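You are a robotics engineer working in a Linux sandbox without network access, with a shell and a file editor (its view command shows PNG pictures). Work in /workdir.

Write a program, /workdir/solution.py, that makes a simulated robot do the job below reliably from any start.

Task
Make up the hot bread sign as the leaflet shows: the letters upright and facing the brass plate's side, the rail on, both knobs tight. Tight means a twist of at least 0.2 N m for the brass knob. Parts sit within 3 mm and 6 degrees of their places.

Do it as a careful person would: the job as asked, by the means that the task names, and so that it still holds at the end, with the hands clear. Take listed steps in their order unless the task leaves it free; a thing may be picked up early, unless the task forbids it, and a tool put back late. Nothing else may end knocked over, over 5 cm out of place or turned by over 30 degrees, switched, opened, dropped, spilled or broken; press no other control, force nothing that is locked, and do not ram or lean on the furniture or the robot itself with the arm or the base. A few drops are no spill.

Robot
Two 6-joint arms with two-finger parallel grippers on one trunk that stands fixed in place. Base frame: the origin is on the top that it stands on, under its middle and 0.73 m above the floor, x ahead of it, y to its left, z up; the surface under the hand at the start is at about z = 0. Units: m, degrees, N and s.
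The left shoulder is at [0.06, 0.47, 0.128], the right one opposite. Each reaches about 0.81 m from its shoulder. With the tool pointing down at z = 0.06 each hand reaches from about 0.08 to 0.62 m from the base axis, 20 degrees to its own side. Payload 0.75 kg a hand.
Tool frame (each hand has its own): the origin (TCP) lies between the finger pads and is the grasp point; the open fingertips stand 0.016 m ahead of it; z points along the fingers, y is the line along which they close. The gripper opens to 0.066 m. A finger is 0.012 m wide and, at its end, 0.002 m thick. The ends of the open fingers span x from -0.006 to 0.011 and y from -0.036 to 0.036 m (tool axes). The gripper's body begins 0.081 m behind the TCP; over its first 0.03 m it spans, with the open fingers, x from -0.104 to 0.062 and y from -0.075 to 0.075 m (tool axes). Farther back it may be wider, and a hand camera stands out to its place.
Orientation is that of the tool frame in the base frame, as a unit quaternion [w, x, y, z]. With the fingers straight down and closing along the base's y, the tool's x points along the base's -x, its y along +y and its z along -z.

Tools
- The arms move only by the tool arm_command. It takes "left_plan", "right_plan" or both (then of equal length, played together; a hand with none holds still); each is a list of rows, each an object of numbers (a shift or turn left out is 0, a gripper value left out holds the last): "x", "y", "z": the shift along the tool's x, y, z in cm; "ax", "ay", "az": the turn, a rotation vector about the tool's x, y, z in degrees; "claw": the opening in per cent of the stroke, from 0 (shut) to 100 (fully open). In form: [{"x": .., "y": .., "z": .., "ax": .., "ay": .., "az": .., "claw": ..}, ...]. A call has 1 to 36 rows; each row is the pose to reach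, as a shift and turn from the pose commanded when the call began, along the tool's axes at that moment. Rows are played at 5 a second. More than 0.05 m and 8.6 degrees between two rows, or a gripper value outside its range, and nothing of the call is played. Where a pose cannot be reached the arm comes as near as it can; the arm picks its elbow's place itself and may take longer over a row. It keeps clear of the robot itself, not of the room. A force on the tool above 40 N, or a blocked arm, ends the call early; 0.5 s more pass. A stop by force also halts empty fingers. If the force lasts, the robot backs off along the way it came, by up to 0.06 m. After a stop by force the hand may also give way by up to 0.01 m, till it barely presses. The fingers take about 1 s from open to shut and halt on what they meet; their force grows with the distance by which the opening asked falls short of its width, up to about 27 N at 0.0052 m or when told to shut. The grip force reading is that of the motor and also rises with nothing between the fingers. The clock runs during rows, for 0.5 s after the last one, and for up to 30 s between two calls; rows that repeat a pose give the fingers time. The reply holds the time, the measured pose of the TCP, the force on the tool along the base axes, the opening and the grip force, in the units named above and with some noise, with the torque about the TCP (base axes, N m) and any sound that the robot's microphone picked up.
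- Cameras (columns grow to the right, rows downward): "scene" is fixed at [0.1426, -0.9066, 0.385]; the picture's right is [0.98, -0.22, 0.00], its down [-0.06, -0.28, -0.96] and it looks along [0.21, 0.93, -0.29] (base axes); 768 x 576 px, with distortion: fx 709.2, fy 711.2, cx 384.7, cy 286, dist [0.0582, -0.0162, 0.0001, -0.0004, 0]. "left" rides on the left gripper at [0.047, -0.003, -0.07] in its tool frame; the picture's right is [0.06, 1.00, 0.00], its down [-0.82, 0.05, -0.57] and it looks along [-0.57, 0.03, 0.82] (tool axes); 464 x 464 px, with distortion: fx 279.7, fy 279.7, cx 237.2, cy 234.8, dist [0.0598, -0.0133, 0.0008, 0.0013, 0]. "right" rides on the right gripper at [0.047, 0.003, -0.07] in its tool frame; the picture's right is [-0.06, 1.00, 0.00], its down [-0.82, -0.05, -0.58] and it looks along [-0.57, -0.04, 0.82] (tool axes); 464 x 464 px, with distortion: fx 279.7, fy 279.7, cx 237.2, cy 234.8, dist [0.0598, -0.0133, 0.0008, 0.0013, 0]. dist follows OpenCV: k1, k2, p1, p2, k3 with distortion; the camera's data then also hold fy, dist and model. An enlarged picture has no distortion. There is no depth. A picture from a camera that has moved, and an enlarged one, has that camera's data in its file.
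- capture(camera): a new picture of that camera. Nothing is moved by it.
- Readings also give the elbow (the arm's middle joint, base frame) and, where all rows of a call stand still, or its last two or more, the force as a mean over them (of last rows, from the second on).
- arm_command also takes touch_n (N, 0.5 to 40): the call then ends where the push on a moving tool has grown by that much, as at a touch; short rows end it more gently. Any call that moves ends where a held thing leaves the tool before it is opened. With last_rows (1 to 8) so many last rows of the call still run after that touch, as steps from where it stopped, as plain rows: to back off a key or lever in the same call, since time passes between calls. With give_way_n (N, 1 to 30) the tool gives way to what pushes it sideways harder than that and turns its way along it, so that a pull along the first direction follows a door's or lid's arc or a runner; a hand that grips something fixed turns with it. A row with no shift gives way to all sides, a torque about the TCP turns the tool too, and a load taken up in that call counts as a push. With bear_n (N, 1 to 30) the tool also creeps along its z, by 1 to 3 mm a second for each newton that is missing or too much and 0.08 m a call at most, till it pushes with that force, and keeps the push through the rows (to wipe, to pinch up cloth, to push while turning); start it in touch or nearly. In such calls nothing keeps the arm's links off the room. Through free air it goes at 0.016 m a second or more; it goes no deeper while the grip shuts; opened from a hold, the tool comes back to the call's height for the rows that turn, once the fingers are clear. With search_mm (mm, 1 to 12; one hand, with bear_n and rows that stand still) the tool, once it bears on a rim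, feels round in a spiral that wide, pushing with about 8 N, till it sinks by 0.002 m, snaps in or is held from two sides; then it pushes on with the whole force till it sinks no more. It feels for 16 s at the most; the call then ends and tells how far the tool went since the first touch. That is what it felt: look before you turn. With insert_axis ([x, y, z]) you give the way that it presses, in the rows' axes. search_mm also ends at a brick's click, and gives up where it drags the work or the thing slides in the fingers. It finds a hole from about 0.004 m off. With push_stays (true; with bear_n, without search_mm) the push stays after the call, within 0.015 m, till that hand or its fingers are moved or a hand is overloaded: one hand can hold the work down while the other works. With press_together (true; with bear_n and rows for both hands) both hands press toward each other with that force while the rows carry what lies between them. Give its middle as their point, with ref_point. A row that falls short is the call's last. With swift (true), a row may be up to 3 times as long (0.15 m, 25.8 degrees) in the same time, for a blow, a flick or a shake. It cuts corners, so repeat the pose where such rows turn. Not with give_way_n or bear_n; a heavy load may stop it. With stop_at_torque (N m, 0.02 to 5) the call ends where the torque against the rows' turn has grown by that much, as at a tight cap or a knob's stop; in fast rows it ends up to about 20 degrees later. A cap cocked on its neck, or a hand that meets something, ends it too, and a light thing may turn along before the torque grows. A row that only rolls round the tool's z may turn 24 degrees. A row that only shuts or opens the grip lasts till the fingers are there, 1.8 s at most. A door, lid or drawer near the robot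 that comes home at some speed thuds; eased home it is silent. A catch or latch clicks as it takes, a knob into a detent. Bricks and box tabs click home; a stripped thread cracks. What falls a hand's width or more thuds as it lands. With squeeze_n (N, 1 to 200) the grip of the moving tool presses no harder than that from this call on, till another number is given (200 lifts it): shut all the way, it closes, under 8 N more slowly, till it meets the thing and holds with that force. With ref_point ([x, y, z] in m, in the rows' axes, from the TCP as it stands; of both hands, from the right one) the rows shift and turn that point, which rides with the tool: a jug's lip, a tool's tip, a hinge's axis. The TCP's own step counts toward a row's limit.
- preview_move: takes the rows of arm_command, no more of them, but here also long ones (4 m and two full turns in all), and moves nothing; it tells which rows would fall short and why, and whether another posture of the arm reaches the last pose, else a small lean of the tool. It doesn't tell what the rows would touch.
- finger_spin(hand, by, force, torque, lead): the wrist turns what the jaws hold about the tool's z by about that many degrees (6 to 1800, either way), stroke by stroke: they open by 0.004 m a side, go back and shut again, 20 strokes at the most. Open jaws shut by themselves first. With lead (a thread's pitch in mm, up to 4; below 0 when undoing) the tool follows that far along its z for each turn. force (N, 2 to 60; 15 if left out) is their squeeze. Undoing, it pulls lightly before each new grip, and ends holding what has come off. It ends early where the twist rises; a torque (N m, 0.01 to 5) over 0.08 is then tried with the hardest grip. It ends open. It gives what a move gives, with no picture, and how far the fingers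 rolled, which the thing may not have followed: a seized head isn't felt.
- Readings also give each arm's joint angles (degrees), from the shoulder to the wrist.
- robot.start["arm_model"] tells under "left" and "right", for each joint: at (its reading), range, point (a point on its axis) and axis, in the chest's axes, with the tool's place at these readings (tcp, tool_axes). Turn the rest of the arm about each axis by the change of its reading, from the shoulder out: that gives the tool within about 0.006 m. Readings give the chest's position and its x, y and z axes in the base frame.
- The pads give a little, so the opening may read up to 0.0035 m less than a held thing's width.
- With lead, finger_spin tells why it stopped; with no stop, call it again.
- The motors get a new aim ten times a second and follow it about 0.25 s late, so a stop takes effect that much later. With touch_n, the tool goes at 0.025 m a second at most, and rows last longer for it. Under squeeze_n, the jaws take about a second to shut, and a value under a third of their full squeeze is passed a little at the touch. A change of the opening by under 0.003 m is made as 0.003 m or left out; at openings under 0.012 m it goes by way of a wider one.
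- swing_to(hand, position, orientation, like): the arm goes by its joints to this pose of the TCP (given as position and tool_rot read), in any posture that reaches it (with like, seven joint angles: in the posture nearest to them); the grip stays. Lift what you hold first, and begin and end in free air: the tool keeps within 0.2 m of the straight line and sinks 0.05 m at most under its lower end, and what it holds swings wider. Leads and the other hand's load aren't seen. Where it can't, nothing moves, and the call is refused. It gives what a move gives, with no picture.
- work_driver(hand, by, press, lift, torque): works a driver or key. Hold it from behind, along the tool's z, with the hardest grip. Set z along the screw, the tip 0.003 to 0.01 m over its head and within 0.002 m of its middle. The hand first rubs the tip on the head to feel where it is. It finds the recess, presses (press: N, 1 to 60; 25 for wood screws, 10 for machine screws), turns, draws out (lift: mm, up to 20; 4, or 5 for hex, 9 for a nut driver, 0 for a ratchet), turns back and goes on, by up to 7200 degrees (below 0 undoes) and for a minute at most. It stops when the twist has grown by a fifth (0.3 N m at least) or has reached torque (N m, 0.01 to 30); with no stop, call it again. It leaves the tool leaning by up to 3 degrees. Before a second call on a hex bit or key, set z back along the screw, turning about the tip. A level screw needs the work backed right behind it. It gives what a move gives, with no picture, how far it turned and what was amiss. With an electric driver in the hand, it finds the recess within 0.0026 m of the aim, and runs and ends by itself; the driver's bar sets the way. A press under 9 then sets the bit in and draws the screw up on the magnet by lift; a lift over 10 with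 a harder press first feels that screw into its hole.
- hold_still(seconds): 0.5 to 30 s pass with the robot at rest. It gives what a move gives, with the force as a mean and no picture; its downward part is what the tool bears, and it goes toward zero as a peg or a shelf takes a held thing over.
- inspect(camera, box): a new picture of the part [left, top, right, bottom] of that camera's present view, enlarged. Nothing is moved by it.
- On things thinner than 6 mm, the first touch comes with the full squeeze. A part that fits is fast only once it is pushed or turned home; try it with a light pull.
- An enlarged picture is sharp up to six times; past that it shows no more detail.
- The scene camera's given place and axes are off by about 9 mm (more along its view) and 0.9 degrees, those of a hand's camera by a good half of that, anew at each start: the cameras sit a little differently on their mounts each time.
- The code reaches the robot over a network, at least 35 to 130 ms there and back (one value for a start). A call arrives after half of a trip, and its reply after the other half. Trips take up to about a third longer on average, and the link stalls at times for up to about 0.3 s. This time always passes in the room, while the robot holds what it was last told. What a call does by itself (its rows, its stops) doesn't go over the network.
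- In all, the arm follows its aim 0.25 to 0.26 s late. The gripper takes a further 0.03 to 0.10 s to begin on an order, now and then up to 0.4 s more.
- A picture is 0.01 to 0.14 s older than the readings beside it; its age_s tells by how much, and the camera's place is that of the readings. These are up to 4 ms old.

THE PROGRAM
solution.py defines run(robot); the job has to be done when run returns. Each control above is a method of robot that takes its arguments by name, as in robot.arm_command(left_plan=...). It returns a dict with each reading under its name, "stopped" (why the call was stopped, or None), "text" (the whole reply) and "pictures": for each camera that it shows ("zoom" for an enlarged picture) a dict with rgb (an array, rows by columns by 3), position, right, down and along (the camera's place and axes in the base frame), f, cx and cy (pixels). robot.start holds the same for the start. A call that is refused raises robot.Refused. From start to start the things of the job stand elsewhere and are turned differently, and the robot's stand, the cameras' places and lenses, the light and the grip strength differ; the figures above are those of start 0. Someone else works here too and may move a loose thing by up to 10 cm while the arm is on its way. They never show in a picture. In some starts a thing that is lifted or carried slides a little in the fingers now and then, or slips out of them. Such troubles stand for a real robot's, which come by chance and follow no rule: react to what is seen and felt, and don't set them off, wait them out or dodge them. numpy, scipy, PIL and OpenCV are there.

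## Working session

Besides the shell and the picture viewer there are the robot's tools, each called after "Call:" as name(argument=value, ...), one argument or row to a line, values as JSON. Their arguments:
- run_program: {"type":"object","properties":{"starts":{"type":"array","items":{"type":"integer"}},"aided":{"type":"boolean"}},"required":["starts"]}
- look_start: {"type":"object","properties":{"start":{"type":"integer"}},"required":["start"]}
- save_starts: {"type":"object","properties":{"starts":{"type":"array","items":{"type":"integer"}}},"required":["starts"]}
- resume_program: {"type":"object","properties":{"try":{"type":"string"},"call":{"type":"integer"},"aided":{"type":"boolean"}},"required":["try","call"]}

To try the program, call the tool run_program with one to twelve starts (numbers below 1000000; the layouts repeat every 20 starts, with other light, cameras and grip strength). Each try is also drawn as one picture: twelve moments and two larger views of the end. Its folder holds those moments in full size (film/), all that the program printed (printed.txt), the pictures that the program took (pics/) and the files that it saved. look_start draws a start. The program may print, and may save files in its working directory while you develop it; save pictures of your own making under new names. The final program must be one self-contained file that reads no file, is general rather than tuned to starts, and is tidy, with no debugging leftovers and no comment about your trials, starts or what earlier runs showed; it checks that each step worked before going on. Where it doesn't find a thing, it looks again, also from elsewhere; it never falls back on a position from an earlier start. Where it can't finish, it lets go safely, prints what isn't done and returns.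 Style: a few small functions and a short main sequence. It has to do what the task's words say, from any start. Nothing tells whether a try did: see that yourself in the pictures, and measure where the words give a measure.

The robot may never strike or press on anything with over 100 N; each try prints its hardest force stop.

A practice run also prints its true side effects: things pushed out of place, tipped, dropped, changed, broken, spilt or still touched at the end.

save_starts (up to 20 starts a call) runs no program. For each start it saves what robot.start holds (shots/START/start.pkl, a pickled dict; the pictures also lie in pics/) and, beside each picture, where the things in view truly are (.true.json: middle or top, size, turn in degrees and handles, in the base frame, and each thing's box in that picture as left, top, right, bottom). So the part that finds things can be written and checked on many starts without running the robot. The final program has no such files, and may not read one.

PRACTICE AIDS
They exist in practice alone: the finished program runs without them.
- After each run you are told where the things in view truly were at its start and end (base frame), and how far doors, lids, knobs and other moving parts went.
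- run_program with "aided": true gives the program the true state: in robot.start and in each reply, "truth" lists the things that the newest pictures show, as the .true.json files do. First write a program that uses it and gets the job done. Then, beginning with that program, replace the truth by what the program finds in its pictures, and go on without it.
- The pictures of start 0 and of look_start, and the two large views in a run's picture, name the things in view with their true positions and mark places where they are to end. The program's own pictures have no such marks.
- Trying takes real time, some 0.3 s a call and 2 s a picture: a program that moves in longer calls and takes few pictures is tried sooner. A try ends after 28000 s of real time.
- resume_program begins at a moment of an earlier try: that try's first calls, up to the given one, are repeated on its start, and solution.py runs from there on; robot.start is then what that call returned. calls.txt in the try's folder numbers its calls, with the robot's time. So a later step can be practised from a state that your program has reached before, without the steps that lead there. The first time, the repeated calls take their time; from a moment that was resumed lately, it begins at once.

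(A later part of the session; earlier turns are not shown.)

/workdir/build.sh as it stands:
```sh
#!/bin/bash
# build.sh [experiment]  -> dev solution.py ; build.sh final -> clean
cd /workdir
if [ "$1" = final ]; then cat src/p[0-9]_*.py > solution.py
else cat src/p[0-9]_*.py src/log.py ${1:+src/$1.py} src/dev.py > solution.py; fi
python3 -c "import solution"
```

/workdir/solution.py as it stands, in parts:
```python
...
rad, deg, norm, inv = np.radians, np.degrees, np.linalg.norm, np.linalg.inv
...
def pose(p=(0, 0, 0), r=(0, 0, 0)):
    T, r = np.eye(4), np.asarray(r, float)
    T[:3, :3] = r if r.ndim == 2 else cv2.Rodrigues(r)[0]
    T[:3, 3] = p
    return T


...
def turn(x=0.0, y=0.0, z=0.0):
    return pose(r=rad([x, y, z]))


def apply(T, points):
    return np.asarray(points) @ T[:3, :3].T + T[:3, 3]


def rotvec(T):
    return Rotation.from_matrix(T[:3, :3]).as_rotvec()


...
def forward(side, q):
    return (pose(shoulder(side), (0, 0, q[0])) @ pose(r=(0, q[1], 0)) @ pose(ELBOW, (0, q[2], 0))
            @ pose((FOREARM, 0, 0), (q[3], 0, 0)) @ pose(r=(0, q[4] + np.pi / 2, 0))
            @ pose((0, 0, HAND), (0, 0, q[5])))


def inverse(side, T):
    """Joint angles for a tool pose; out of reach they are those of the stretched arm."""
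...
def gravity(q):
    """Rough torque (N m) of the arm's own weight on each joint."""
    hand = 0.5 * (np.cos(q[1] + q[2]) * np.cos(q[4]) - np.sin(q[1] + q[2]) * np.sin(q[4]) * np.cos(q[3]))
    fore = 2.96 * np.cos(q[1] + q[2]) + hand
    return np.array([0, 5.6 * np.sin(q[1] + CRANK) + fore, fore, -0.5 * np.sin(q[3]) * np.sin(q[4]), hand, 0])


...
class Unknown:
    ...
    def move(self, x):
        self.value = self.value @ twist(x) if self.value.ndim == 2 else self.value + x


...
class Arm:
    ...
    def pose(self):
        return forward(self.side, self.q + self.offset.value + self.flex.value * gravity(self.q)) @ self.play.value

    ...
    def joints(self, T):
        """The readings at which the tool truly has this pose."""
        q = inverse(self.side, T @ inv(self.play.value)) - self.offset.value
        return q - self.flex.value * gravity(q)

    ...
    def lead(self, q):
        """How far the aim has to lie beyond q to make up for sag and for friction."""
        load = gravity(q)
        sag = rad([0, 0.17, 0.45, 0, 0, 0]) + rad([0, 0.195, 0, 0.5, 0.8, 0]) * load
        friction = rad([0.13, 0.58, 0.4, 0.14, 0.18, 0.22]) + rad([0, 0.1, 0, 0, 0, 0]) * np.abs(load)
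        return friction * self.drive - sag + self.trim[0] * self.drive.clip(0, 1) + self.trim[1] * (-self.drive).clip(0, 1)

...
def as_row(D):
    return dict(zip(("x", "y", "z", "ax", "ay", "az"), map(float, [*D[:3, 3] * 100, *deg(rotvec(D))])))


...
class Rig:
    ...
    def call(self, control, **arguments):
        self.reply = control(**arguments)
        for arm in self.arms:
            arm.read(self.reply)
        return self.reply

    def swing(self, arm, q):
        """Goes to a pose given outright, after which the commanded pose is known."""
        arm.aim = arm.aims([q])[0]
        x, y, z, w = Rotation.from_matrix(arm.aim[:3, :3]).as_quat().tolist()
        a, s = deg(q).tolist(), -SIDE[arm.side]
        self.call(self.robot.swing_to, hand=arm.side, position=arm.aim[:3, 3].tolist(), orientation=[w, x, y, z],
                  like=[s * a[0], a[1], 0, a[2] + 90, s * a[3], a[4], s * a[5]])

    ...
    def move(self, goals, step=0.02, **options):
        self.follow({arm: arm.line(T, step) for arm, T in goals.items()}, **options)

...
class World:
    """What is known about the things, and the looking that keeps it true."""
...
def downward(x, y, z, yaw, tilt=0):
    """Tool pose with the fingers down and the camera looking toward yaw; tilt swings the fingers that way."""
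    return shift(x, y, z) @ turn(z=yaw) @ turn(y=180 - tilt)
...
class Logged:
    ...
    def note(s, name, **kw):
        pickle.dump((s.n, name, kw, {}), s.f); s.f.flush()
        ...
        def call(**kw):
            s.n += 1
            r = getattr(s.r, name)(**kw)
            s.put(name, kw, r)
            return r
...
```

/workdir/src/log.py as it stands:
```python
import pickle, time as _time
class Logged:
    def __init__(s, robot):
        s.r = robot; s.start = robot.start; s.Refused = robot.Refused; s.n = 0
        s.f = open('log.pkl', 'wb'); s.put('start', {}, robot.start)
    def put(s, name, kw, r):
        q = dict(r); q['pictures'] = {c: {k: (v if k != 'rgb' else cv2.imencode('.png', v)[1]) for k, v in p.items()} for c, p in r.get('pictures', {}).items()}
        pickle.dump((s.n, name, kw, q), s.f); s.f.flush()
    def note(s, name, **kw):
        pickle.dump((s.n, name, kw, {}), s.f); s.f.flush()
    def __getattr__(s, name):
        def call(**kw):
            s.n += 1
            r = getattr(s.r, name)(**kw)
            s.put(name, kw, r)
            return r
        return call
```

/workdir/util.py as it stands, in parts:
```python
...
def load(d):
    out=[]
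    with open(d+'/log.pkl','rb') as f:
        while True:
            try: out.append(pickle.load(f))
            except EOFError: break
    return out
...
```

View /workdir/pics/m.png

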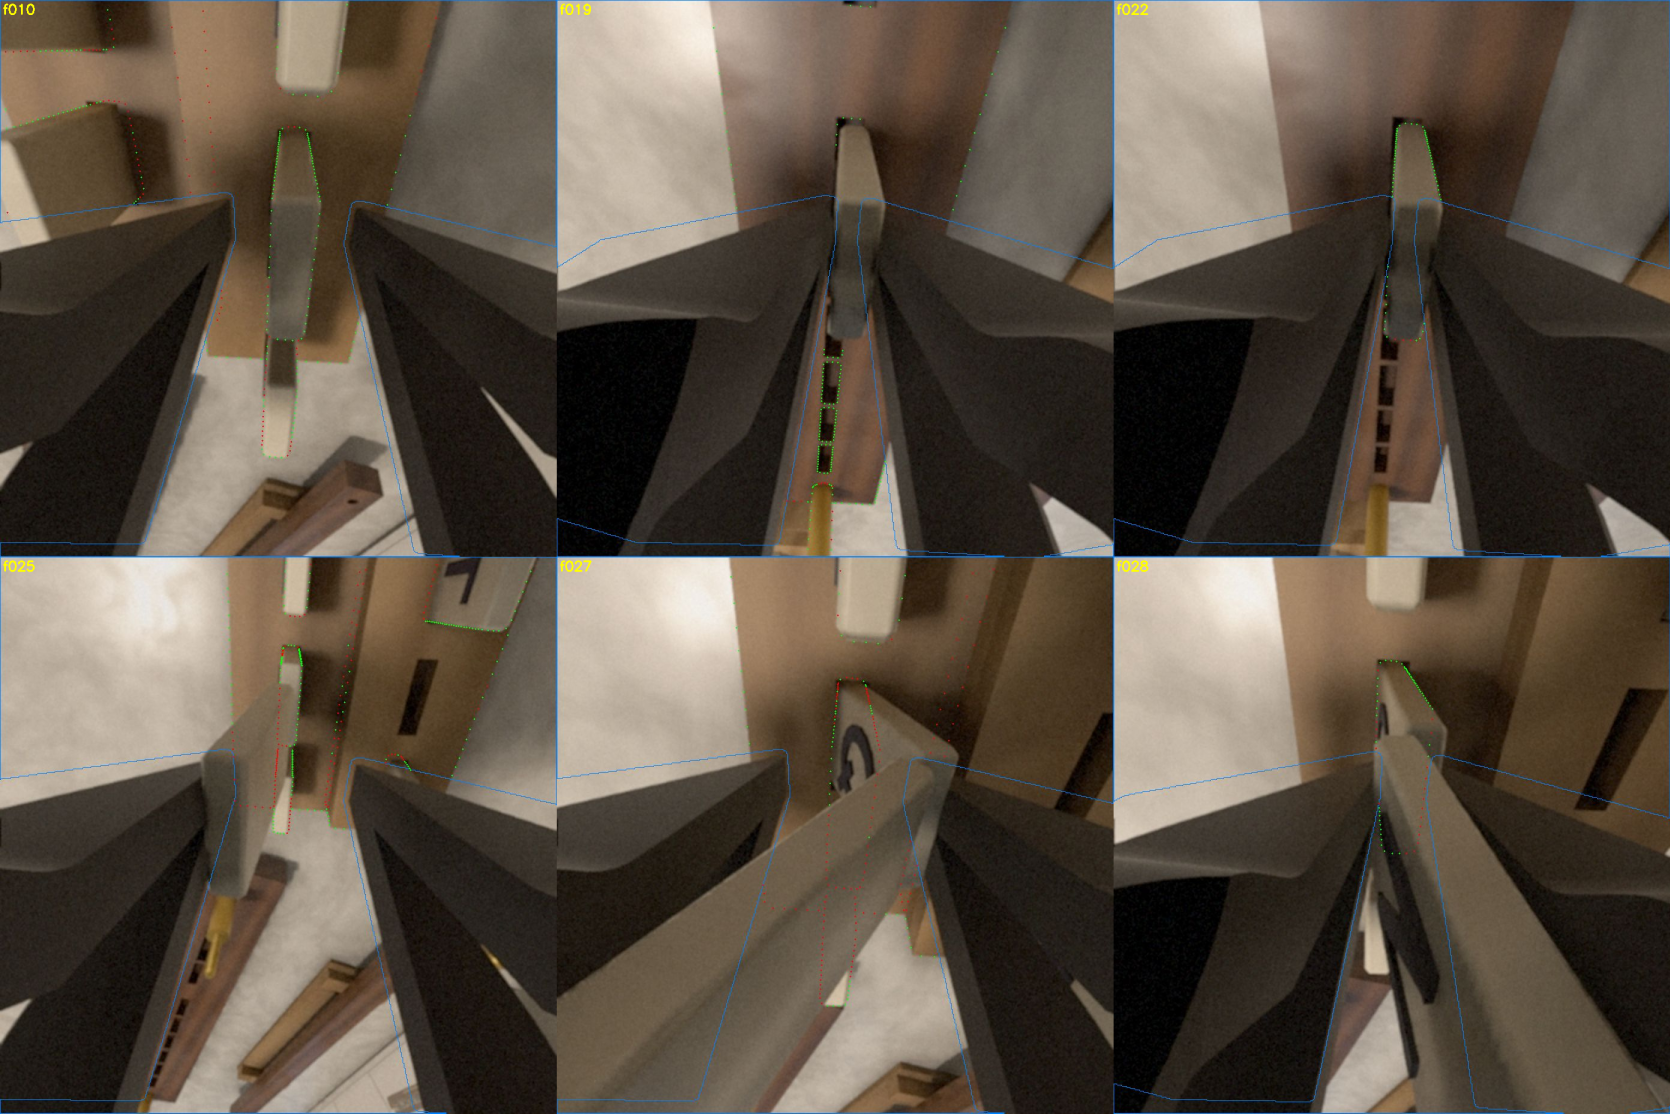

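```bash
cd /workdir; cat > src/e4.py <<'E'
def run(robot):
    w = World(robot); rig = w.rig; arm = rig.arms[1]
    rig.swing(arm, arm.joints(downward(0.29, -0.05, 0.2, 96)))
    rig.move({arm: downward(0.29, -0.05, 0.11, 96)})
    arm.drive = np.zeros(6); q0 = arm.q.copy(); qc = q0 + arm.lead(q0); P0 = forward('right', q0)
    def play(tag, ds):
        Ts = [forward('right', qc + rad(d)) for d in ds]
        rig.call(robot.arm_command, right_plan=[as_row(inv(arm.aim) @ T) for T in Ts]); arm.aim = Ts[-1]
        d = turn(z=-deg(q0[0]))[:3, :3] @ (apply(forward('right', arm.q), (0, 0, .05)) - apply(P0, (0, 0, .05))) * 1000
        robot.note('res', tag=tag, q=deg(arm.q - q0), d=d, last=ds[-1])
    Z = np.zeros(6); W = np.eye(6)[0]; V = np.array([0, 1, 1, 0, -2, 0.]); A = np.array([1, 0, 2, 1, 1, 1.])
    for k in range(10): play('A', [Z])
    for k in range(10): play('A6', [Z] * 6)
    for k in range(12): play('B', [-W, -W, -.6 * W, -.3 * W, Z, Z])
    for k in range(12): play('Bslow', [-W, -W] + [-a * W for a in np.linspace(.6, 0, 10)])
    for k in range(12): play('Ball', [-A, -A, -.6 * A, -.3 * A, Z, Z])
    for k in range(12): play('D', [a * A * (-1) ** (i + k) for i, a in enumerate(np.linspace(.6, 0, 9)) for _ in (0, 1)])
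    for k in range(12): play('D1', [a * A * (-1) ** (i + k) for i, a in enumerate(np.linspace(.8, 0, 12))])
    for a in (.2, .3, .45, .6):
        for s in (1, -1, 1, -1): play(f'E{a*s}', [a * s * W, Z])
E
./build.sh e4; cat > old/b1.py <<'E'
import sys; sys.path.insert(0,'.')
from solution import *; from util import *
L=load(sys.argv[1]); R={}
for e in L:
    if e[1]=='res': R.setdefault(e[2]['tag'] if e[2]['tag'][0]!='E' else 'E',[]).append(np.r_[e[2]['q'],e[2]['d']])
for k,a in R.items():
    a=np.array(a); print(k,'mean',a.mean(0),'sd',a.std(0)); print('    rad',a[:,6].round(1),'lat',a[:,7].round(1))
L=load('runs/005_start0')+load('runs/004_start0'); D=[]
for i,(n,name,kw,r) in enumerate(L):
    if name=='cmd':
        side=kw['side']; r=L[i-1][3]; w,x,y,z=r[side+'_tool_rot']; M=pose(r[side+'_position'],Rotation.from_quat([x,y,z,w]).as_matrix()); q=inverse(side,M); qc=inverse(side,kw['T'])
        J=np.array([np.r_[(forward(side,q+d)-M)[:3,3],rotvec(forward(side,q+d)@inv(M))]/1e-5 for d in np.eye(6)*1e-5])
        D.append((J@np.r_[r[side+'_force'],r[side+'_wrist_torque']],q-qc,gravity(q)))
t,e,g=map(np.array,zip(*D))
for j in range(6):
    A=np.c_[e[:,j],g[:,j],np.ones(len(e))]; c=np.linalg.lstsq(A,t[:,j],rcond=None)[0]; print(j,c,(t[:,j]-A@c).std().round(3),t[:,j].std().round(3))
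E
```

```text
(no output)
```

Call:
run_program(
  starts=[0],
)

```text
start 0: the program ran to its end; ended at 213 s after 98 calls; force stops 0; side effects: none; picture: runs/007_start0/film.png
truly, at the start (base frame, m): sign base middle [0.291, 0.0, 0.048], turned -84.0 degrees; letter e tile middle [0.231, 0.373, 0.035], turned -67.0 degrees; letter q tile middle [0.249, 0.33, 0.035], turned -67.0 degrees; letter t tile middle [0.286, 0.396, 0.055], turned -67.0 degrees; letter n tile middle [0.304, 0.354, 0.055], turned -67.0 degrees; letter u tile middle [0.227, -0.301, 0.035], turned -85.0 degrees; letter p tile middle [0.231, -0.347, 0.035], turned -85.0 degrees; letter o tile middle [0.287, -0.296, 0.055], turned -85.0 degrees; letter e tile middle [0.29, -0.342, 0.055], turned -85.0 degrees; accented letter a tile middle [0.294, -0.388, 0.055], turned -85.0 degrees; sign rail middle [0.438, -0.003, 0.026], turned -89.0 degrees; brass knob middle [0.512, 0.215, 0.013], turned -165.0 degrees; brass knob middle [0.52, -0.387, 0.013], turned -123.0 degrees; letter r tile middle [0.234, -0.393, 0.035], turned -85.0 degrees; letter block middle [0.261, -0.345, 0.018], turned -85.0 degrees; letter f tile middle [0.322, 0.312, 0.055], turned -67.0 degrees
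truly, at the end (base frame, m): sign base middle [0.291, 0.0, 0.048], turned -84.0 degrees; letter e tile middle [0.231, 0.373, 0.035], turned -67.0 degrees; letter q tile middle [0.249, 0.33, 0.035], turned -67.0 degrees; letter t tile middle [0.286, 0.396, 0.055], turned -67.0 degrees; letter n tile middle [0.304, 0.354, 0.055], turned -67.0 degrees; letter u tile middle [0.227, -0.301, 0.035], turned -85.0 degrees; letter p tile middle [0.231, -0.347, 0.035], turned -85.0 degrees; letter o tile middle [0.287, -0.296, 0.055], turned -85.0 degrees; letter e tile middle [0.29, -0.342, 0.055], turned -85.0 degrees; accented letter a tile middle [0.294, -0.388, 0.055], turned -85.0 degrees; sign rail middle [0.438, -0.003, 0.026], turned -89.0 degrees; brass knob middle [0.512, 0.215, 0.013], turned -165.0 degrees; brass knob middle [0.52, -0.387, 0.013], turned -123.0 degrees; rail rest middle [0.438, -0.003, 0.009], turned -89.0 degrees; letter block middle [0.261, -0.345, 0.018], turned -85.0 degrees; letter f tile middle [0.322, 0.312, 0.055], turned -67.0 degrees
```

```bash
cd /workdir; d=$(ls -d runs/* | tail -1); python3 old/b1.py $d; grep -E "^(17[0-9]|18[0-9]) " runs/006_start0/dev.txt | cut -c1-170
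```

```text
A mean [-0.01 -0.02  0.12  0.   -0.09 -0.01 -0.19 -0.06 -0.4 ] sd [0.01 0.   0.01 0.   0.   0.01 0.02 0.04 0.  ]
    rad [-0.2 -0.2 -0.2 -0.2 -0.2 -0.2 -0.2 -0.2 -0.2 -0.2] lat [-0.1 -0.  -0.  -0.  -0.  -0.1 -0.1 -0.1 -0.1 -0.1]
A6 mean [-0.01 -0.02  0.11  0.   -0.09 -0.01 -0.18 -0.1  -0.38] sd [0.   0.   0.01 0.   0.01 0.   0.   0.   0.04]
    rad [-0.2 -0.2 -0.2 -0.2 -0.2 -0.2 -0.2 -0.2 -0.2 -0.2] lat [-0.1 -0.1 -0.1 -0.1 -0.1 -0.1 -0.1 -0.1 -0.1 -0.1]
B mean [-0.25 -0.02  0.09  0.05  0.13  0.01 -1.03 -1.93 -0.26] sd [0.04 0.02 0.03 0.05 0.07 0.05 0.29 0.3  0.05]
    rad [-0.1 -1.  -1.1 -1.1 -1.2 -1.2 -1.1 -1.1 -1.1 -1.1 -1.1 -1.1] lat [-2.6 -1.9 -1.4 -1.8 -1.7 -1.5 -2.  -2.  -1.8 -2.  -2.3 -2.1]
Bslow mean [-0.25 -0.04  0.06  0.02  0.1   0.04 -0.76 -1.99 -0.03] sd [0.11 0.03 0.08 0.12 0.13 0.14 0.3  0.52 0.29]
    rad [-1.1 -1.1 -1.  -1.1 -0.1 -0.5 -0.8 -0.7 -0.4 -0.9 -0.9 -0.6] lat [-1.9 -2.6 -2.5 -1.9 -0.7 -2.1 -2.2 -2.1 -2.  -2.5 -2.  -1.3]
Ball mean [-0.14 -0.06 -0.42 -0.23 -0.29 -0.23  3.58 -2.13  2.7 ] sd [0.04 0.04 0.15 0.13 0.08 0.18 0.55 0.39 0.74]
    rad [3.2 4.3 3.8 2.9 3.2 3.7 3.3 4.  2.6 3.5 3.8 4.6] lat [-2.3 -2.7 -1.2 -2.4 -1.6 -1.9 -2.1 -1.9 -2.5 -2.4 -2.4 -2.2]
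D mean [-0.02 -0.07  0.04 -0.01 -0.   -0.05 -0.14 -0.22  0.36] sd [0.07 0.03 0.15 0.07 0.14 0.18 0.66 0.55 0.92]
    rad [-0.1 -0.2  0.3  0.1 -0.1 -0.8  1.5 -0.9  0.4 -0.1 -1.  -0.6] lat [ 0.4  0.2  0.5 -1.1 -0.5 -0.2  0.3 -0.5  0.  -1.2 -0.6  0.1]
D1 mean [-0.01 -0.07 -0.07 -0.    0.09  0.13  0.1  -0.1   0.98] sd [0.04 0.04 0.1  0.1  0.15 0.08 0.85 0.46 0.46]
    rad [-0.5  1.2  1.3  0.7 -1.2 -0.   0.3 -1.2 -0.6  1.1  0.5 -0.3] lat [-0.  -0.4  0.9  0.1 -0.1 -0.3 -0.9  0.1  0.3 -0.7 -0.4  0.3]
E mean [-0.02 -0.08 -0.08  0.04  0.07  0.08  0.24  0.03  1.13] sd [0.13 0.03 0.06 0.04 0.1  0.12 0.53 1.03 0.05]
    rad [-0.3 -0.3 -0.3 -0.3 -0.2 -0.3 -0.3 -0.   0.9  0.7  0.8  0.7  1.   0.7  0.6  0.7] lat [ 0.3  0.4  0.4  0.4  0.4 -0.1  0.2 -0.4  0.3 -1.   0.7 -0.5  1.9 -2.1  1.6 -2. ]
0 [65.18  0.   -0.02] 0.429 0.464
1 [35.82  0.27 -1.59] 1.938 2.056
2 [429.46  -0.39  -1.82] 2.47 4.328
3 [17.81 -0.64 -0.02] 0.219 0.224
4 [-248.78   -1.48   -0.08] 2.448 2.728
5 [ 4.31  0.   -0.01] 0.035 0.04
170 r sees rackR #83 share 0.76 chi 0.7 d [-0.1 -0.3 -0.1] [ 0. -0. -0.] 0.0s -> [ 264.8 -345.1    0. ] [  0.    0.  -84.7]
172 r sees rackR #84 share 0.76 chi 1.0 d [-0.2 -0.1  0.4] [ 0. -0. -0.] 0.0s -> [ 264.6 -345.1    0. ] [  0.    0.  -84.8]
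175 r sees rackR #85 share 0.75 chi 1.5 d [-0.5 -0.1  0.2] [ 0. -0. -0.] 0.0s -> [ 264.5 -345.     0. ] [  0.    0.  -84.8]
175 grasp err [-0.3 -0.2  0.9] [-0.2  0.   0.2]
176 width 0.0084
177 r sees tile1 #86 share 0.93 chi 0.9 d [ 0.5  0.1 -0.3] [-1.2  0.6  0.2] 0.0s -> [ 3.  -0.  49.1] [179.   -0.6  -0.3]
177 r sees rackR #87 share 0.59 chi 0.3 d [-0.   0.   0.1] [ 0. -0. -0.] 0.0s -> [ 264.5 -344.9    0. ] [  0.    0.  -84.8]
179 r sees tile1 #88 share 0.71 chi 1.0 d [ 0.5 -0.7 -0.1] [-0.1 -1.6 -0.2] 0.0s -> [ 3.4  0.6 49.2] [178.9   1.   -0.1]
179 r sees rackR #89 share 0.64 chi 0.2 d [0.  0.2 0. ] [0. 0. 0.] 0.0s -> [ 264.6 -344.9    0. ] [  0.    0.  -84.8]
183 r sees base #90 share 0.71 chi 0.5 d [ 0.1  0.3 -0. ] [-0. -0.  0.] 0.0s -> [291.4   0.1  -0. ] [ -0.    0.  -83.8]
183 r sees tile1 #91 share 0.86 chi 1.3 d [ 0.8  0.  -1.2] [ 0.4 -1.   1.1] 0.0s -> [ 4.3  0.6 50.5] [179.3   2.   -1.2]
183 hover [ 0.1  0.3 18.6] [ 0.5 -0.9  1.2]
189 r sees base #92 share 0.69 chi 1.5 d [-0.  -0.5  0.1] [-0. -0.  0.] 0.0s -> [291.5   0.2  -0. ] [ -0.    0.  -83.8]
189 r sees tile1 #93 share 0.64 chi 1.0 d [-0.1  0.2 -0.1] [ 0.2 -0.1 -0.1] 0.0s -> [ 4.2  0.5 50.5] [179.5   2.1  -1.1]
189 hover [-1.   1.8  9.3] [ 0.9  0.3 -0.2]
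```

```bash
cd /workdir && ls -la . src && cat build.sh && cat src/p1_math.py
```

```text
.:
total 125856
drwxr-xr-x  8 agent agent      4096 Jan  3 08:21 .
drwxr-xr-x 22 root  root       4096 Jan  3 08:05 ..
-rwxr-xr-x  1 agent agent       264 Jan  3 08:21 build.sh
-rw-r--r--  1 agent agent 128792156 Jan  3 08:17 fit004.pkl
-rw-r--r--  1 agent agent      1737 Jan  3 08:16 geo.py
-rw-r--r--  1 agent agent       788 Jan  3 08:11 mont.py
drwxr-xr-x  2 agent agent      4096 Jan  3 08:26 old
drwxr-xr-x  2 agent agent      4096 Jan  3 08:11 pics
drwxr-xr-x  8 agent agent      4096 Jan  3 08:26 runs
drwxr-xr-x 22 agent agent      4096 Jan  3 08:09 shots
-rw-r--r--  1 agent agent     30423 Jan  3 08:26 solution.py
drwxr-xr-x  2 agent agent      4096 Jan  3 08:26 src
drwxr-xr-x  3 agent agent      4096 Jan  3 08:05 start0
-rw-r--r--  1 agent agent       403 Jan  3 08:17 util.py

src:
total 80
drwxr-xr-x 2 agent agent 4096 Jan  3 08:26 .
drwxr-xr-x 8 agent agent 4096 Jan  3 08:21 ..
-rw-r--r-- 1 agent agent 2604 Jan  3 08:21 dev.py
-rw-r--r-- 1 agent agent 1831 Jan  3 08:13 e1.py
-rw-r--r-- 1 agent agent 1910 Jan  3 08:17 e2.py
-rw-r--r-- 1 agent agent 3526 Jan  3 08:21 e3.py
-rw-r--r-- 1 agent agent 1409 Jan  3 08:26 e4.py
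-rw-r--r-- 1 agent agent 2281 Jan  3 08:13 kin.py
-rw-r--r-- 1 agent agent  743 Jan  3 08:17 log.py
-rw-r--r-- 1 agent agent  671 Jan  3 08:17 mv0.py
-rw-r--r-- 1 agent agent 5474 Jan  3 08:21 p1_math.py
-rw-r--r-- 1 agent agent 9713 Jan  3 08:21 p2_shapes.py
-rw-r--r-- 1 agent agent 6444 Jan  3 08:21 p3_arm.py
-rw-r--r-- 1 agent agent 4036 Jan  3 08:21 p4_world.py
-rw-r--r-- 1 agent agent 5334 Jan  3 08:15 vis0.py
#!/bin/bash
# build.sh [experiment]  -> dev solution.py ; build.sh final -> clean
cd /workdir
if [ "$1" = final ]; then cat src/p[0-9]_*.py > solution.py
else cat src/p[0-9]_*.py src/log.py ${1:+src/$1.py} src/dev.py > solution.py; fi
python3 -c "import solution"
"""Makes up the hot bread sign: nine letter tiles, the rail, two knobs.

The hand cameras fit the known outlines of the parts. One Kalman filter turns these fits into the
places of the parts and the errors of both arms, and every grip and every seat is steered by it.
"""
from itertools import product

import cv2
import numpy as np
from scipy.linalg import block_diag
from scipy.spatial import ConvexHull
from scipy.spatial.transform import Rotation

rad, deg, norm, inv = np.radians, np.degrees, np.linalg.norm, np.linalg.inv
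MM = 0.001


class Trouble(Exception):
    """A step did not go as planned."""


# ---------------------------------------------------------------- poses

def pose(p=(0, 0, 0), r=(0, 0, 0)):
    T, r = np.eye(4), np.asarray(r, float)
    T[:3, :3] = r if r.ndim == 2 else cv2.Rodrigues(r)[0]
    T[:3, 3] = p
    return T


def shift(x=0.0, y=0.0, z=0.0):
    return pose((x, y, z))


def turn(x=0.0, y=0.0, z=0.0):
    return pose(r=rad([x, y, z]))


def apply(T, points):
    return np.asarray(points) @ T[:3, :3].T + T[:3, 3]


def rotvec(T):
    return Rotation.from_matrix(T[:3, :3]).as_rotvec()


def twist(x):
    """The pose reached by the small screw motion x (shift, then rotation vector)."""
    return pose(pose(r=x[3:] / 2)[:3, :3] @ x[:3], x[3:])


def untwist(T):
    r = rotvec(T)
    return np.r_[pose(r=-r / 2)[:3, :3] @ T[:3, 3], r]


def between(A, B, part):
    D = inv(A) @ B
    return A @ pose(D[:3, 3] * part, rotvec(D) * part)


def heading(T):
    return deg(np.arctan2(T[1, 0], T[0, 0]))


def spread(mm, degrees):
    """Covariance of a pose from its standard deviations."""
    return np.diag(np.r_[np.broadcast_to(mm, 3) * MM, rad(np.broadcast_to(degrees, 3))] ** 2)


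# ---------------------------------------------------------------- kinematics

SIDE = {"left": 1, "right": -1}
ELBOW, FOREARM, HAND = np.array([0.05955, 0, 0.3]), 0.3, 0.1997
UPPER, CRANK = norm(ELBOW), np.arctan2(ELBOW[0], ELBOW[2])


def shoulder(side):
    return np.array([0.06, 0.47 * SIDE[side], 0.128])


def forward(side, q):
    return (pose(shoulder(side), (0, 0, q[0])) @ pose(r=(0, q[1], 0)) @ pose(ELBOW, (0, q[2], 0))
            @ pose((FOREARM, 0, 0), (q[3], 0, 0)) @ pose(r=(0, q[4] + np.pi / 2, 0))
            @ pose((0, 0, HAND), (0, 0, q[5])))


def inverse(side, T):
    """Joint angles for a tool pose; out of reach they are those of the stretched arm."""
    w = T[:3, 3] - HAND * T[:3, 2] - shoulder(side)
    d = np.clip(norm(w), 0.05, UPPER + FOREARM - 1e-6)
    waist = np.arctan2(w[1], w[0])
    lean = np.arctan2(norm(w[:2]), w[2]) - np.arccos((UPPER**2 + d**2 - FOREARM**2) / (2 * UPPER * d)) - CRANK
    bend = np.arccos((d**2 - UPPER**2 - FOREARM**2) / (2 * UPPER * FOREARM)) + CRANK - np.pi / 2
    R = pose(r=(0, -lean - bend, 0)) @ pose(r=(0, 0, -waist)) @ T
    return np.array([waist, lean, bend, np.arctan2(R[1, 2], -R[2, 2]), np.arccos(np.clip(R[0, 2], -1, 1)),
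                     np.arctan2(R[0, 1], -R[0, 0])])


def gravity(q):
    """Rough torque (N m) of the arm's own weight on each joint."""
    hand = 0.5 * (np.cos(q[1] + q[2]) * np.cos(q[4]) - np.sin(q[1] + q[2]) * np.sin(q[4]) * np.cos(q[3]))
    fore = 2.96 * np.cos(q[1] + q[2]) + hand
    return np.array([0, 5.6 * np.sin(q[1] + CRANK) + fore, fore, -0.5 * np.sin(q[3]) * np.sin(q[4]), hand, 0])


# ---------------------------------------------------------------- estimation

class Unknown:
    """Six uncertain numbers: a pose, or one value for each joint."""

    def __init__(self, value):
        self.value = value

    def move(self, x):
        self.value = self.value @ twist(x) if self.value.ndim == 2 else self.value + x


class Belief:
    """Kalman filter over a changing set of unknowns."""

    def __init__(self):
        self.items, self.cov = [], np.zeros((0, 0))

    def rows(self, item):
        k = 6 * self.items.index(item)
        return slice(k, k + 6)

    def loosen(self, item, cov):
        if item not in self.items:
            self.items.append(item)
            self.cov = np.pad(self.cov, (0, 6))
        self.cov[self.rows(item), self.rows(item)] += cov

    def fix(self, item):
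        if item in self.items:
            self.cov = np.delete(np.delete(self.cov, self.rows(item), 0), self.rows(item), 1)
            self.items.remove(item)

    def fade(self, item, keep, cov):
        """Forgets a part of what is known about a small pose error."""
        item.value = twist(keep * untwist(item.value))
        self.cov[self.rows(item)] *= keep
        self.cov[:, self.rows(item)] *= keep
        self.loosen(item, (1 - keep**2) * cov)

    def slope(self, model):
        back, columns = inv(model()), []
        for item, x in product(self.items, np.eye(6) * 1e-5):
            kept = item.value
            item.move(x)
            D = model() @ back
            columns.append(np.r_[D[:3, 3], D[2, 1], D[0, 2], D[1, 0]] / 1e-5)
            item.value = kept
        return np.array(columns).T

    def correct(self, model, J, fitted, information):
        """Takes over a pose that was fitted with this belief as its prior."""
        S = J @ self.cov @ J.T + 1e-12 * np.eye(6)
        gain = self.cov @ J.T @ inv(S)
        for _ in range(3):
            x = gain @ untwist(fitted @ inv(model()))
            for item in self.items:
                item.move(x[self.rows(item)])
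        self.cov -= gain @ (S - inv(inv(S) + information)) @ gain.T
        self.cov = (self.cov + self.cov.T) / 2
```

```bash
cd /workdir && cat src/p2_shapes.py
```

```text
# ---------------------------------------------------------------- shapes (sizes in mm)

# How colour changes outward across an edge: weights of red, green and blue, and whether the sign is known.
WOOD, HOLLOW = (-0.3, 0.3, 1.0, 1), (0.5, 0.3, 0.2, 1)
IVORY, BRASS = (-0.3, 0.5, 0.8, 0), (-0.2, -0.9, 1.1, 1)
POINT, TANGENT, OUTWARD, FACE_A, FACE_B = (slice(k, k + 3) for k in range(0, 15, 3))
TONE = slice(15, 19)


def edge(a, b, outward, faces, tone, step):
    """Samples along an edge. It shows where just one of its two faces looks toward the camera."""
    a, b = np.array(a, float), np.array(b, float)
    count = max(1, round(norm(b - a) / step))
    points = a + np.outer((np.arange(count) + 0.7) / (count + 0.4), b - a)
    return np.c_[points * MM, np.tile([*(b - a) / norm(b - a), *outward, *faces[0], *faces[1], *tone], (count, 1))]


def mark(corners, normal, tone, step=3):
    """A closed outline on a face."""
    corners, out = np.array(corners, float), []
    for a, b in zip(corners, np.roll(corners, 1, 0)):
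        outward = np.cross(b - a, normal) / norm(b - a)
        outward *= np.sign(outward @ (a - corners.mean(0)))
        out.append(edge(a, b, outward, (normal, (0, 0, 0)), tone, step))
    return np.vstack(out)


def box(x, y, z):
    return list(product(x, y, z))


def oblong(x, y, z, half_x, half_y):
    return [(x + i * half_x, y + j * half_y, z) for i, j in ((-1, -1), (1, -1), (1, 1), (-1, 1))]


def rings(x, *profile, count=24):
    return [(x + r * np.cos(a), r * np.sin(a), z) for r, z in profile for a in np.arange(count) * 2 * np.pi / count]


class Shape:
    """Convex solids, each given as (corners, tone), and marks on them."""

    def __init__(self, solids, marks=(), step=5):
        self.boxes, edges = [], list(marks)
        for corners, tone in solids:
            hull = ConvexHull(corners)
            normals = hull.equations[:, :3]
            self.boxes.append((hull.min_bound * MM, hull.max_bound * MM))
            for i, k in product(range(len(normals)), range(3)):
                j = hull.neighbors[i, k]
                if i < j and normals[i] @ normals[j] < 0.999:
                    ends = hull.points[np.delete(hull.simplices[i], k)]
                    edges.append(edge(*ends, normals[i] + normals[j], normals[[i, j]], tone, step))
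        self.edges = np.vstack(edges)


# Each part has x along its length, its front toward -y and its underside at z = 0.
WORD = "PÃOQUENTE"
SLOT_X = [36 * (k - 4) + (11 if k > 2 else -11) for k in range(9)]
RACK_SEATS = [(x, y, z) for y, z in ((-30, 6), (30, 26)) for x in (-46, 0, 46)]
POST_X, BASE_TOP, SLOT_FLOOR, POST_SHOULDER, POST_TIP = 192, 28, 16, 69.5, 96.5

BASE = Shape([(box((-212, 212), (-38, 38), (1.4, BASE_TOP)), WOOD)]
             + [(rings(s * POST_X, (7, BASE_TOP), (7, POST_SHOULDER)), BRASS) for s in (-1, 1)]
             + [(rings(s * POST_X, (2.95, POST_SHOULDER), (2.95, 95.3), (1.9, POST_TIP), count=12), BRASS)
                for s in (-1, 1)],
             [mark(oblong(x, 0, BASE_TOP, 16.3, 4.3), (0, 0, 1), HOLLOW) for x in SLOT_X])
RACK = Shape([(box((-74, 74), (-60, 0), (0, 16)), WOOD), (box((-74, 74), (0, 60), (0, 36)), WOOD)])
TILE = Shape([(box((-16, 16), (-2.8, 2.8), (1.2, 56.8)) + box((-14.8, 14.8), (-4, 4), (1.2, 56.8))
               + box((-14.8, 14.8), (-2.8, 2.8), (0, 58)), IVORY)], step=2.2)
RAIL = Shape([(box((-208, 208), (-13, 13), (0, 16)), WOOD)],
             [mark(rings(s * POST_X, (3.6, 16), count=16), (0, 0, 1), HOLLOW) for s in (-1, 1)], step=4)
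KNOB = Shape([(rings(0, (8, 0), (8, 7)), BRASS),
              (rings(0, (13, 7), (13, 21), (9, 24.3), (5, 25.6), (1, 26)), BRASS)], step=3)


def finger_edges(width):
    out = []
    for s in (-1, 1):
        near, far, root, tip, back = ((x, s * (width / MM / 2 + y), z) for x, y, z in (
            (8.68, -0.16, 16), (-1.24, -0.16, 16), (-20.08, 5.11, -35), (8.9, 1.21, 16), (15.91, 17.34, -20)))
        for a, b, outward, step in ((near, far, (0, -s, 0), 1.2), (far, root, (0, -s, 0), 2.5), (tip, back, (1, 0, 0), 2)):
            out.append(edge(a, b, outward, np.zeros((2, 3)), HOLLOW, step))
    return np.vstack(out)


def finger_corners(width, s):
    corners = np.array([(9, 0, 16), (-1.5, 0, 16), (9, 1.5, 16), (16.5, 18, -21), (16, 3.5, -21), (21, 22, -30),
                        (21, 4.5, -30), (-22, 5.5, -40), (-22, 25, -40), (21, 25, -50), (21, 6, -50)]) * MM
    return (corners + (0, width / 2, 0)) * (1, s, 1)


# ---------------------------------------------------------------- pictures

class View:
    """One picture of a hand camera."""

    def __init__(self, picture):
        self.rgb = picture["rgb"].astype(np.float32)
        self.focal = np.array([picture["f"], picture.get("fy", picture["f"])])
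        self.centre = np.array([picture["cx"], picture["cy"]])
        self.dist = picture.get("dist", np.zeros(5))
        axes = np.array([picture["right"], picture["down"], picture["along"]]).T
        self.reading = pose(picture["position"], Rotation.from_matrix(axes).as_matrix())
        self.clear = np.ones(self.rgb.shape[:2], np.uint8)

    def project(self, T, points):
        P = apply(T, points)
        x, y = (P[:, :2] / np.maximum(P[:, 2:], 1e-4)).T
        r = np.minimum(x * x + y * y, 2.0)
        k1, k2, p1, p2, k3 = self.dist
        g = 1 + r * (k1 + r * (k2 + r * k3)) + 2 * (p1 * y.clip(-2, 2) + p2 * x.clip(-2, 2))
        return (np.c_[x * g + p2 * r, y * g + p1 * r] * self.focal + self.centre).clip(-9000, 9000)

    def cover(self, T, corners, margin):
        outline = cv2.convexHull(self.project(T, corners).astype(np.int32))
        cv2.fillConvexPoly(self.clear, outline, 0)
        cv2.polylines(self.clear, [outline], True, 0, 2 * margin)

    def shows(self, pixels):
        last = np.array(self.clear.shape[::-1]) - 1
        u, v = pixels.clip(0, last).round().astype(int).T
        return (pixels > 3).all(1) & (pixels < last - 3).all(1) & (self.clear[v, u] > 0)

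    def colours(self, pixels):
        return cv2.remap(self.rgb, pixels.astype(np.float32), None, cv2.INTER_LINEAR, borderMode=cv2.BORDER_REPLICATE)

    def match(self, T, edges, reach):
        """For each edge sample: the best edge pixel across it, the direction across, and how clear it is."""
        pixels = self.project(T, edges[:, POINT])
        along, out = (self.project(T, edges[:, POINT] + 1e-4 * edges[:, k]) - pixels for k in (TANGENT, OUTWARD))
        along /= norm(along, axis=1, keepdims=True) + 1e-12
        across = along[:, ::-1] * (-1, 1)
        across[(across * out).sum(1) < 0] *= -1
        steps = np.arange(-reach - 2, reach + 2.1, 0.5)
        line = pixels[:, None] + steps[:, None] * across[:, None]
        rgb = sum(self.colours(line + k * along[:, None]) for k in (-1, 0, 1)) / 3
        v = np.einsum("nsc,nc->ns", rgb, edges[:, TONE][:, :3])
        rise = (v[:, 3:-1] + v[:, 4:] - v[:, 1:-3] - v[:, :-4]) / 3
        rise = np.where(edges[:, TONE][:, 3:] > 0, rise, np.abs(rise))
        before, at, after = rise[:, :-2], rise[:, 1:-1], rise[:, 2:]
        strength = np.minimum(at / (rgb[:, 3:-3].mean(2) + 12), 0.25) * ((at >= before) & (at > after))
        best = np.arange(len(edges)), (strength * np.exp(-0.5 * (steps[3:-3] / reach) ** 2)).argmax(1)
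        fine = 0.25 * (after - before)[best] / np.maximum((2 * at - before - after)[best], 1e-6)
        offset = steps[3:-3][best[1]] + fine.clip(-0.5, 0.5)
        return pixels + offset[:, None] * across, across, ((strength[best] - 0.02) / 0.06).clip(0, 1)

    def fit(self, edges, prior, cov, x, reaches):
        """Pulls the pose twist(x) @ prior onto the picture; gives x, the share of edges met and the information."""
        stiffness, share, information = inv(cov), 0.0, np.zeros((6, 6))
        for reach in reaches:
            seen = edges[self.shows(self.project(twist(x) @ prior, edges[:, POINT]))]
            if len(seen) < 10:
                return x, 0.0, information
            hits, across, clarity = self.match(twist(x) @ prior, seen, reach)

            def gaps(y):
                return ((self.project(twist(y) @ prior, seen[:, POINT]) - hits) * across).sum(1)

            r, step = gaps(x), np.zeros(6)
            J = np.array([(gaps(x + d) - r) / 1e-5 for d in np.eye(6) * 1e-5]).T
            for softness in (1, 0.5, 0.3, 0.25):
                weight = 0.5 * clarity / (1 + ((r + J @ step) / max(softness * reach, 1.0)) ** 2) ** 2
                information = (J.T * weight) @ J
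                step = -np.linalg.solve(information + stiffness, J.T @ (weight * r) + stiffness @ x)
            x = x + step
            share = float((clarity * (np.abs(r + J @ step) < 1.2)).mean())
        return x, share, information

    def search(self, outline, prior, cov):
        """Fits an outline, a function of the pose, from as many guesses as its uncertainty calls for."""
        edges = outline(prior)
        pixels = self.project(prior, edges[:, POINT])
        seen = self.shows(pixels)
        if seen.sum() < 10:
            return prior, 0.0, np.zeros((6, 6))
        guesses = np.random.default_rng(0).normal(size=(40, 6)) @ np.linalg.cholesky(cov).T
        guesses[0] = 0
        blur = np.mean([norm(self.project(twist(x) @ prior, edges[seen, POINT]) - pixels[seen], axis=1) for x in guesses[1:9]])
        thinned = edges[::1 + seen.sum() // 300]
        fits = [self.fit(thinned, prior, cov, x, (10, 6, 3) if blur > 3 else (5, 3))
                for x in guesses[:1 + int(blur**2 / 6)]]
        x = max(fits, key=lambda f: f[1] - 0.003 * f[0] @ inv(cov) @ f[0])[0]
        x, share, information = self.fit(outline(twist(x) @ prior), prior, cov, x, (4, 3, 2))
        return twist(x) @ prior, share, information
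```

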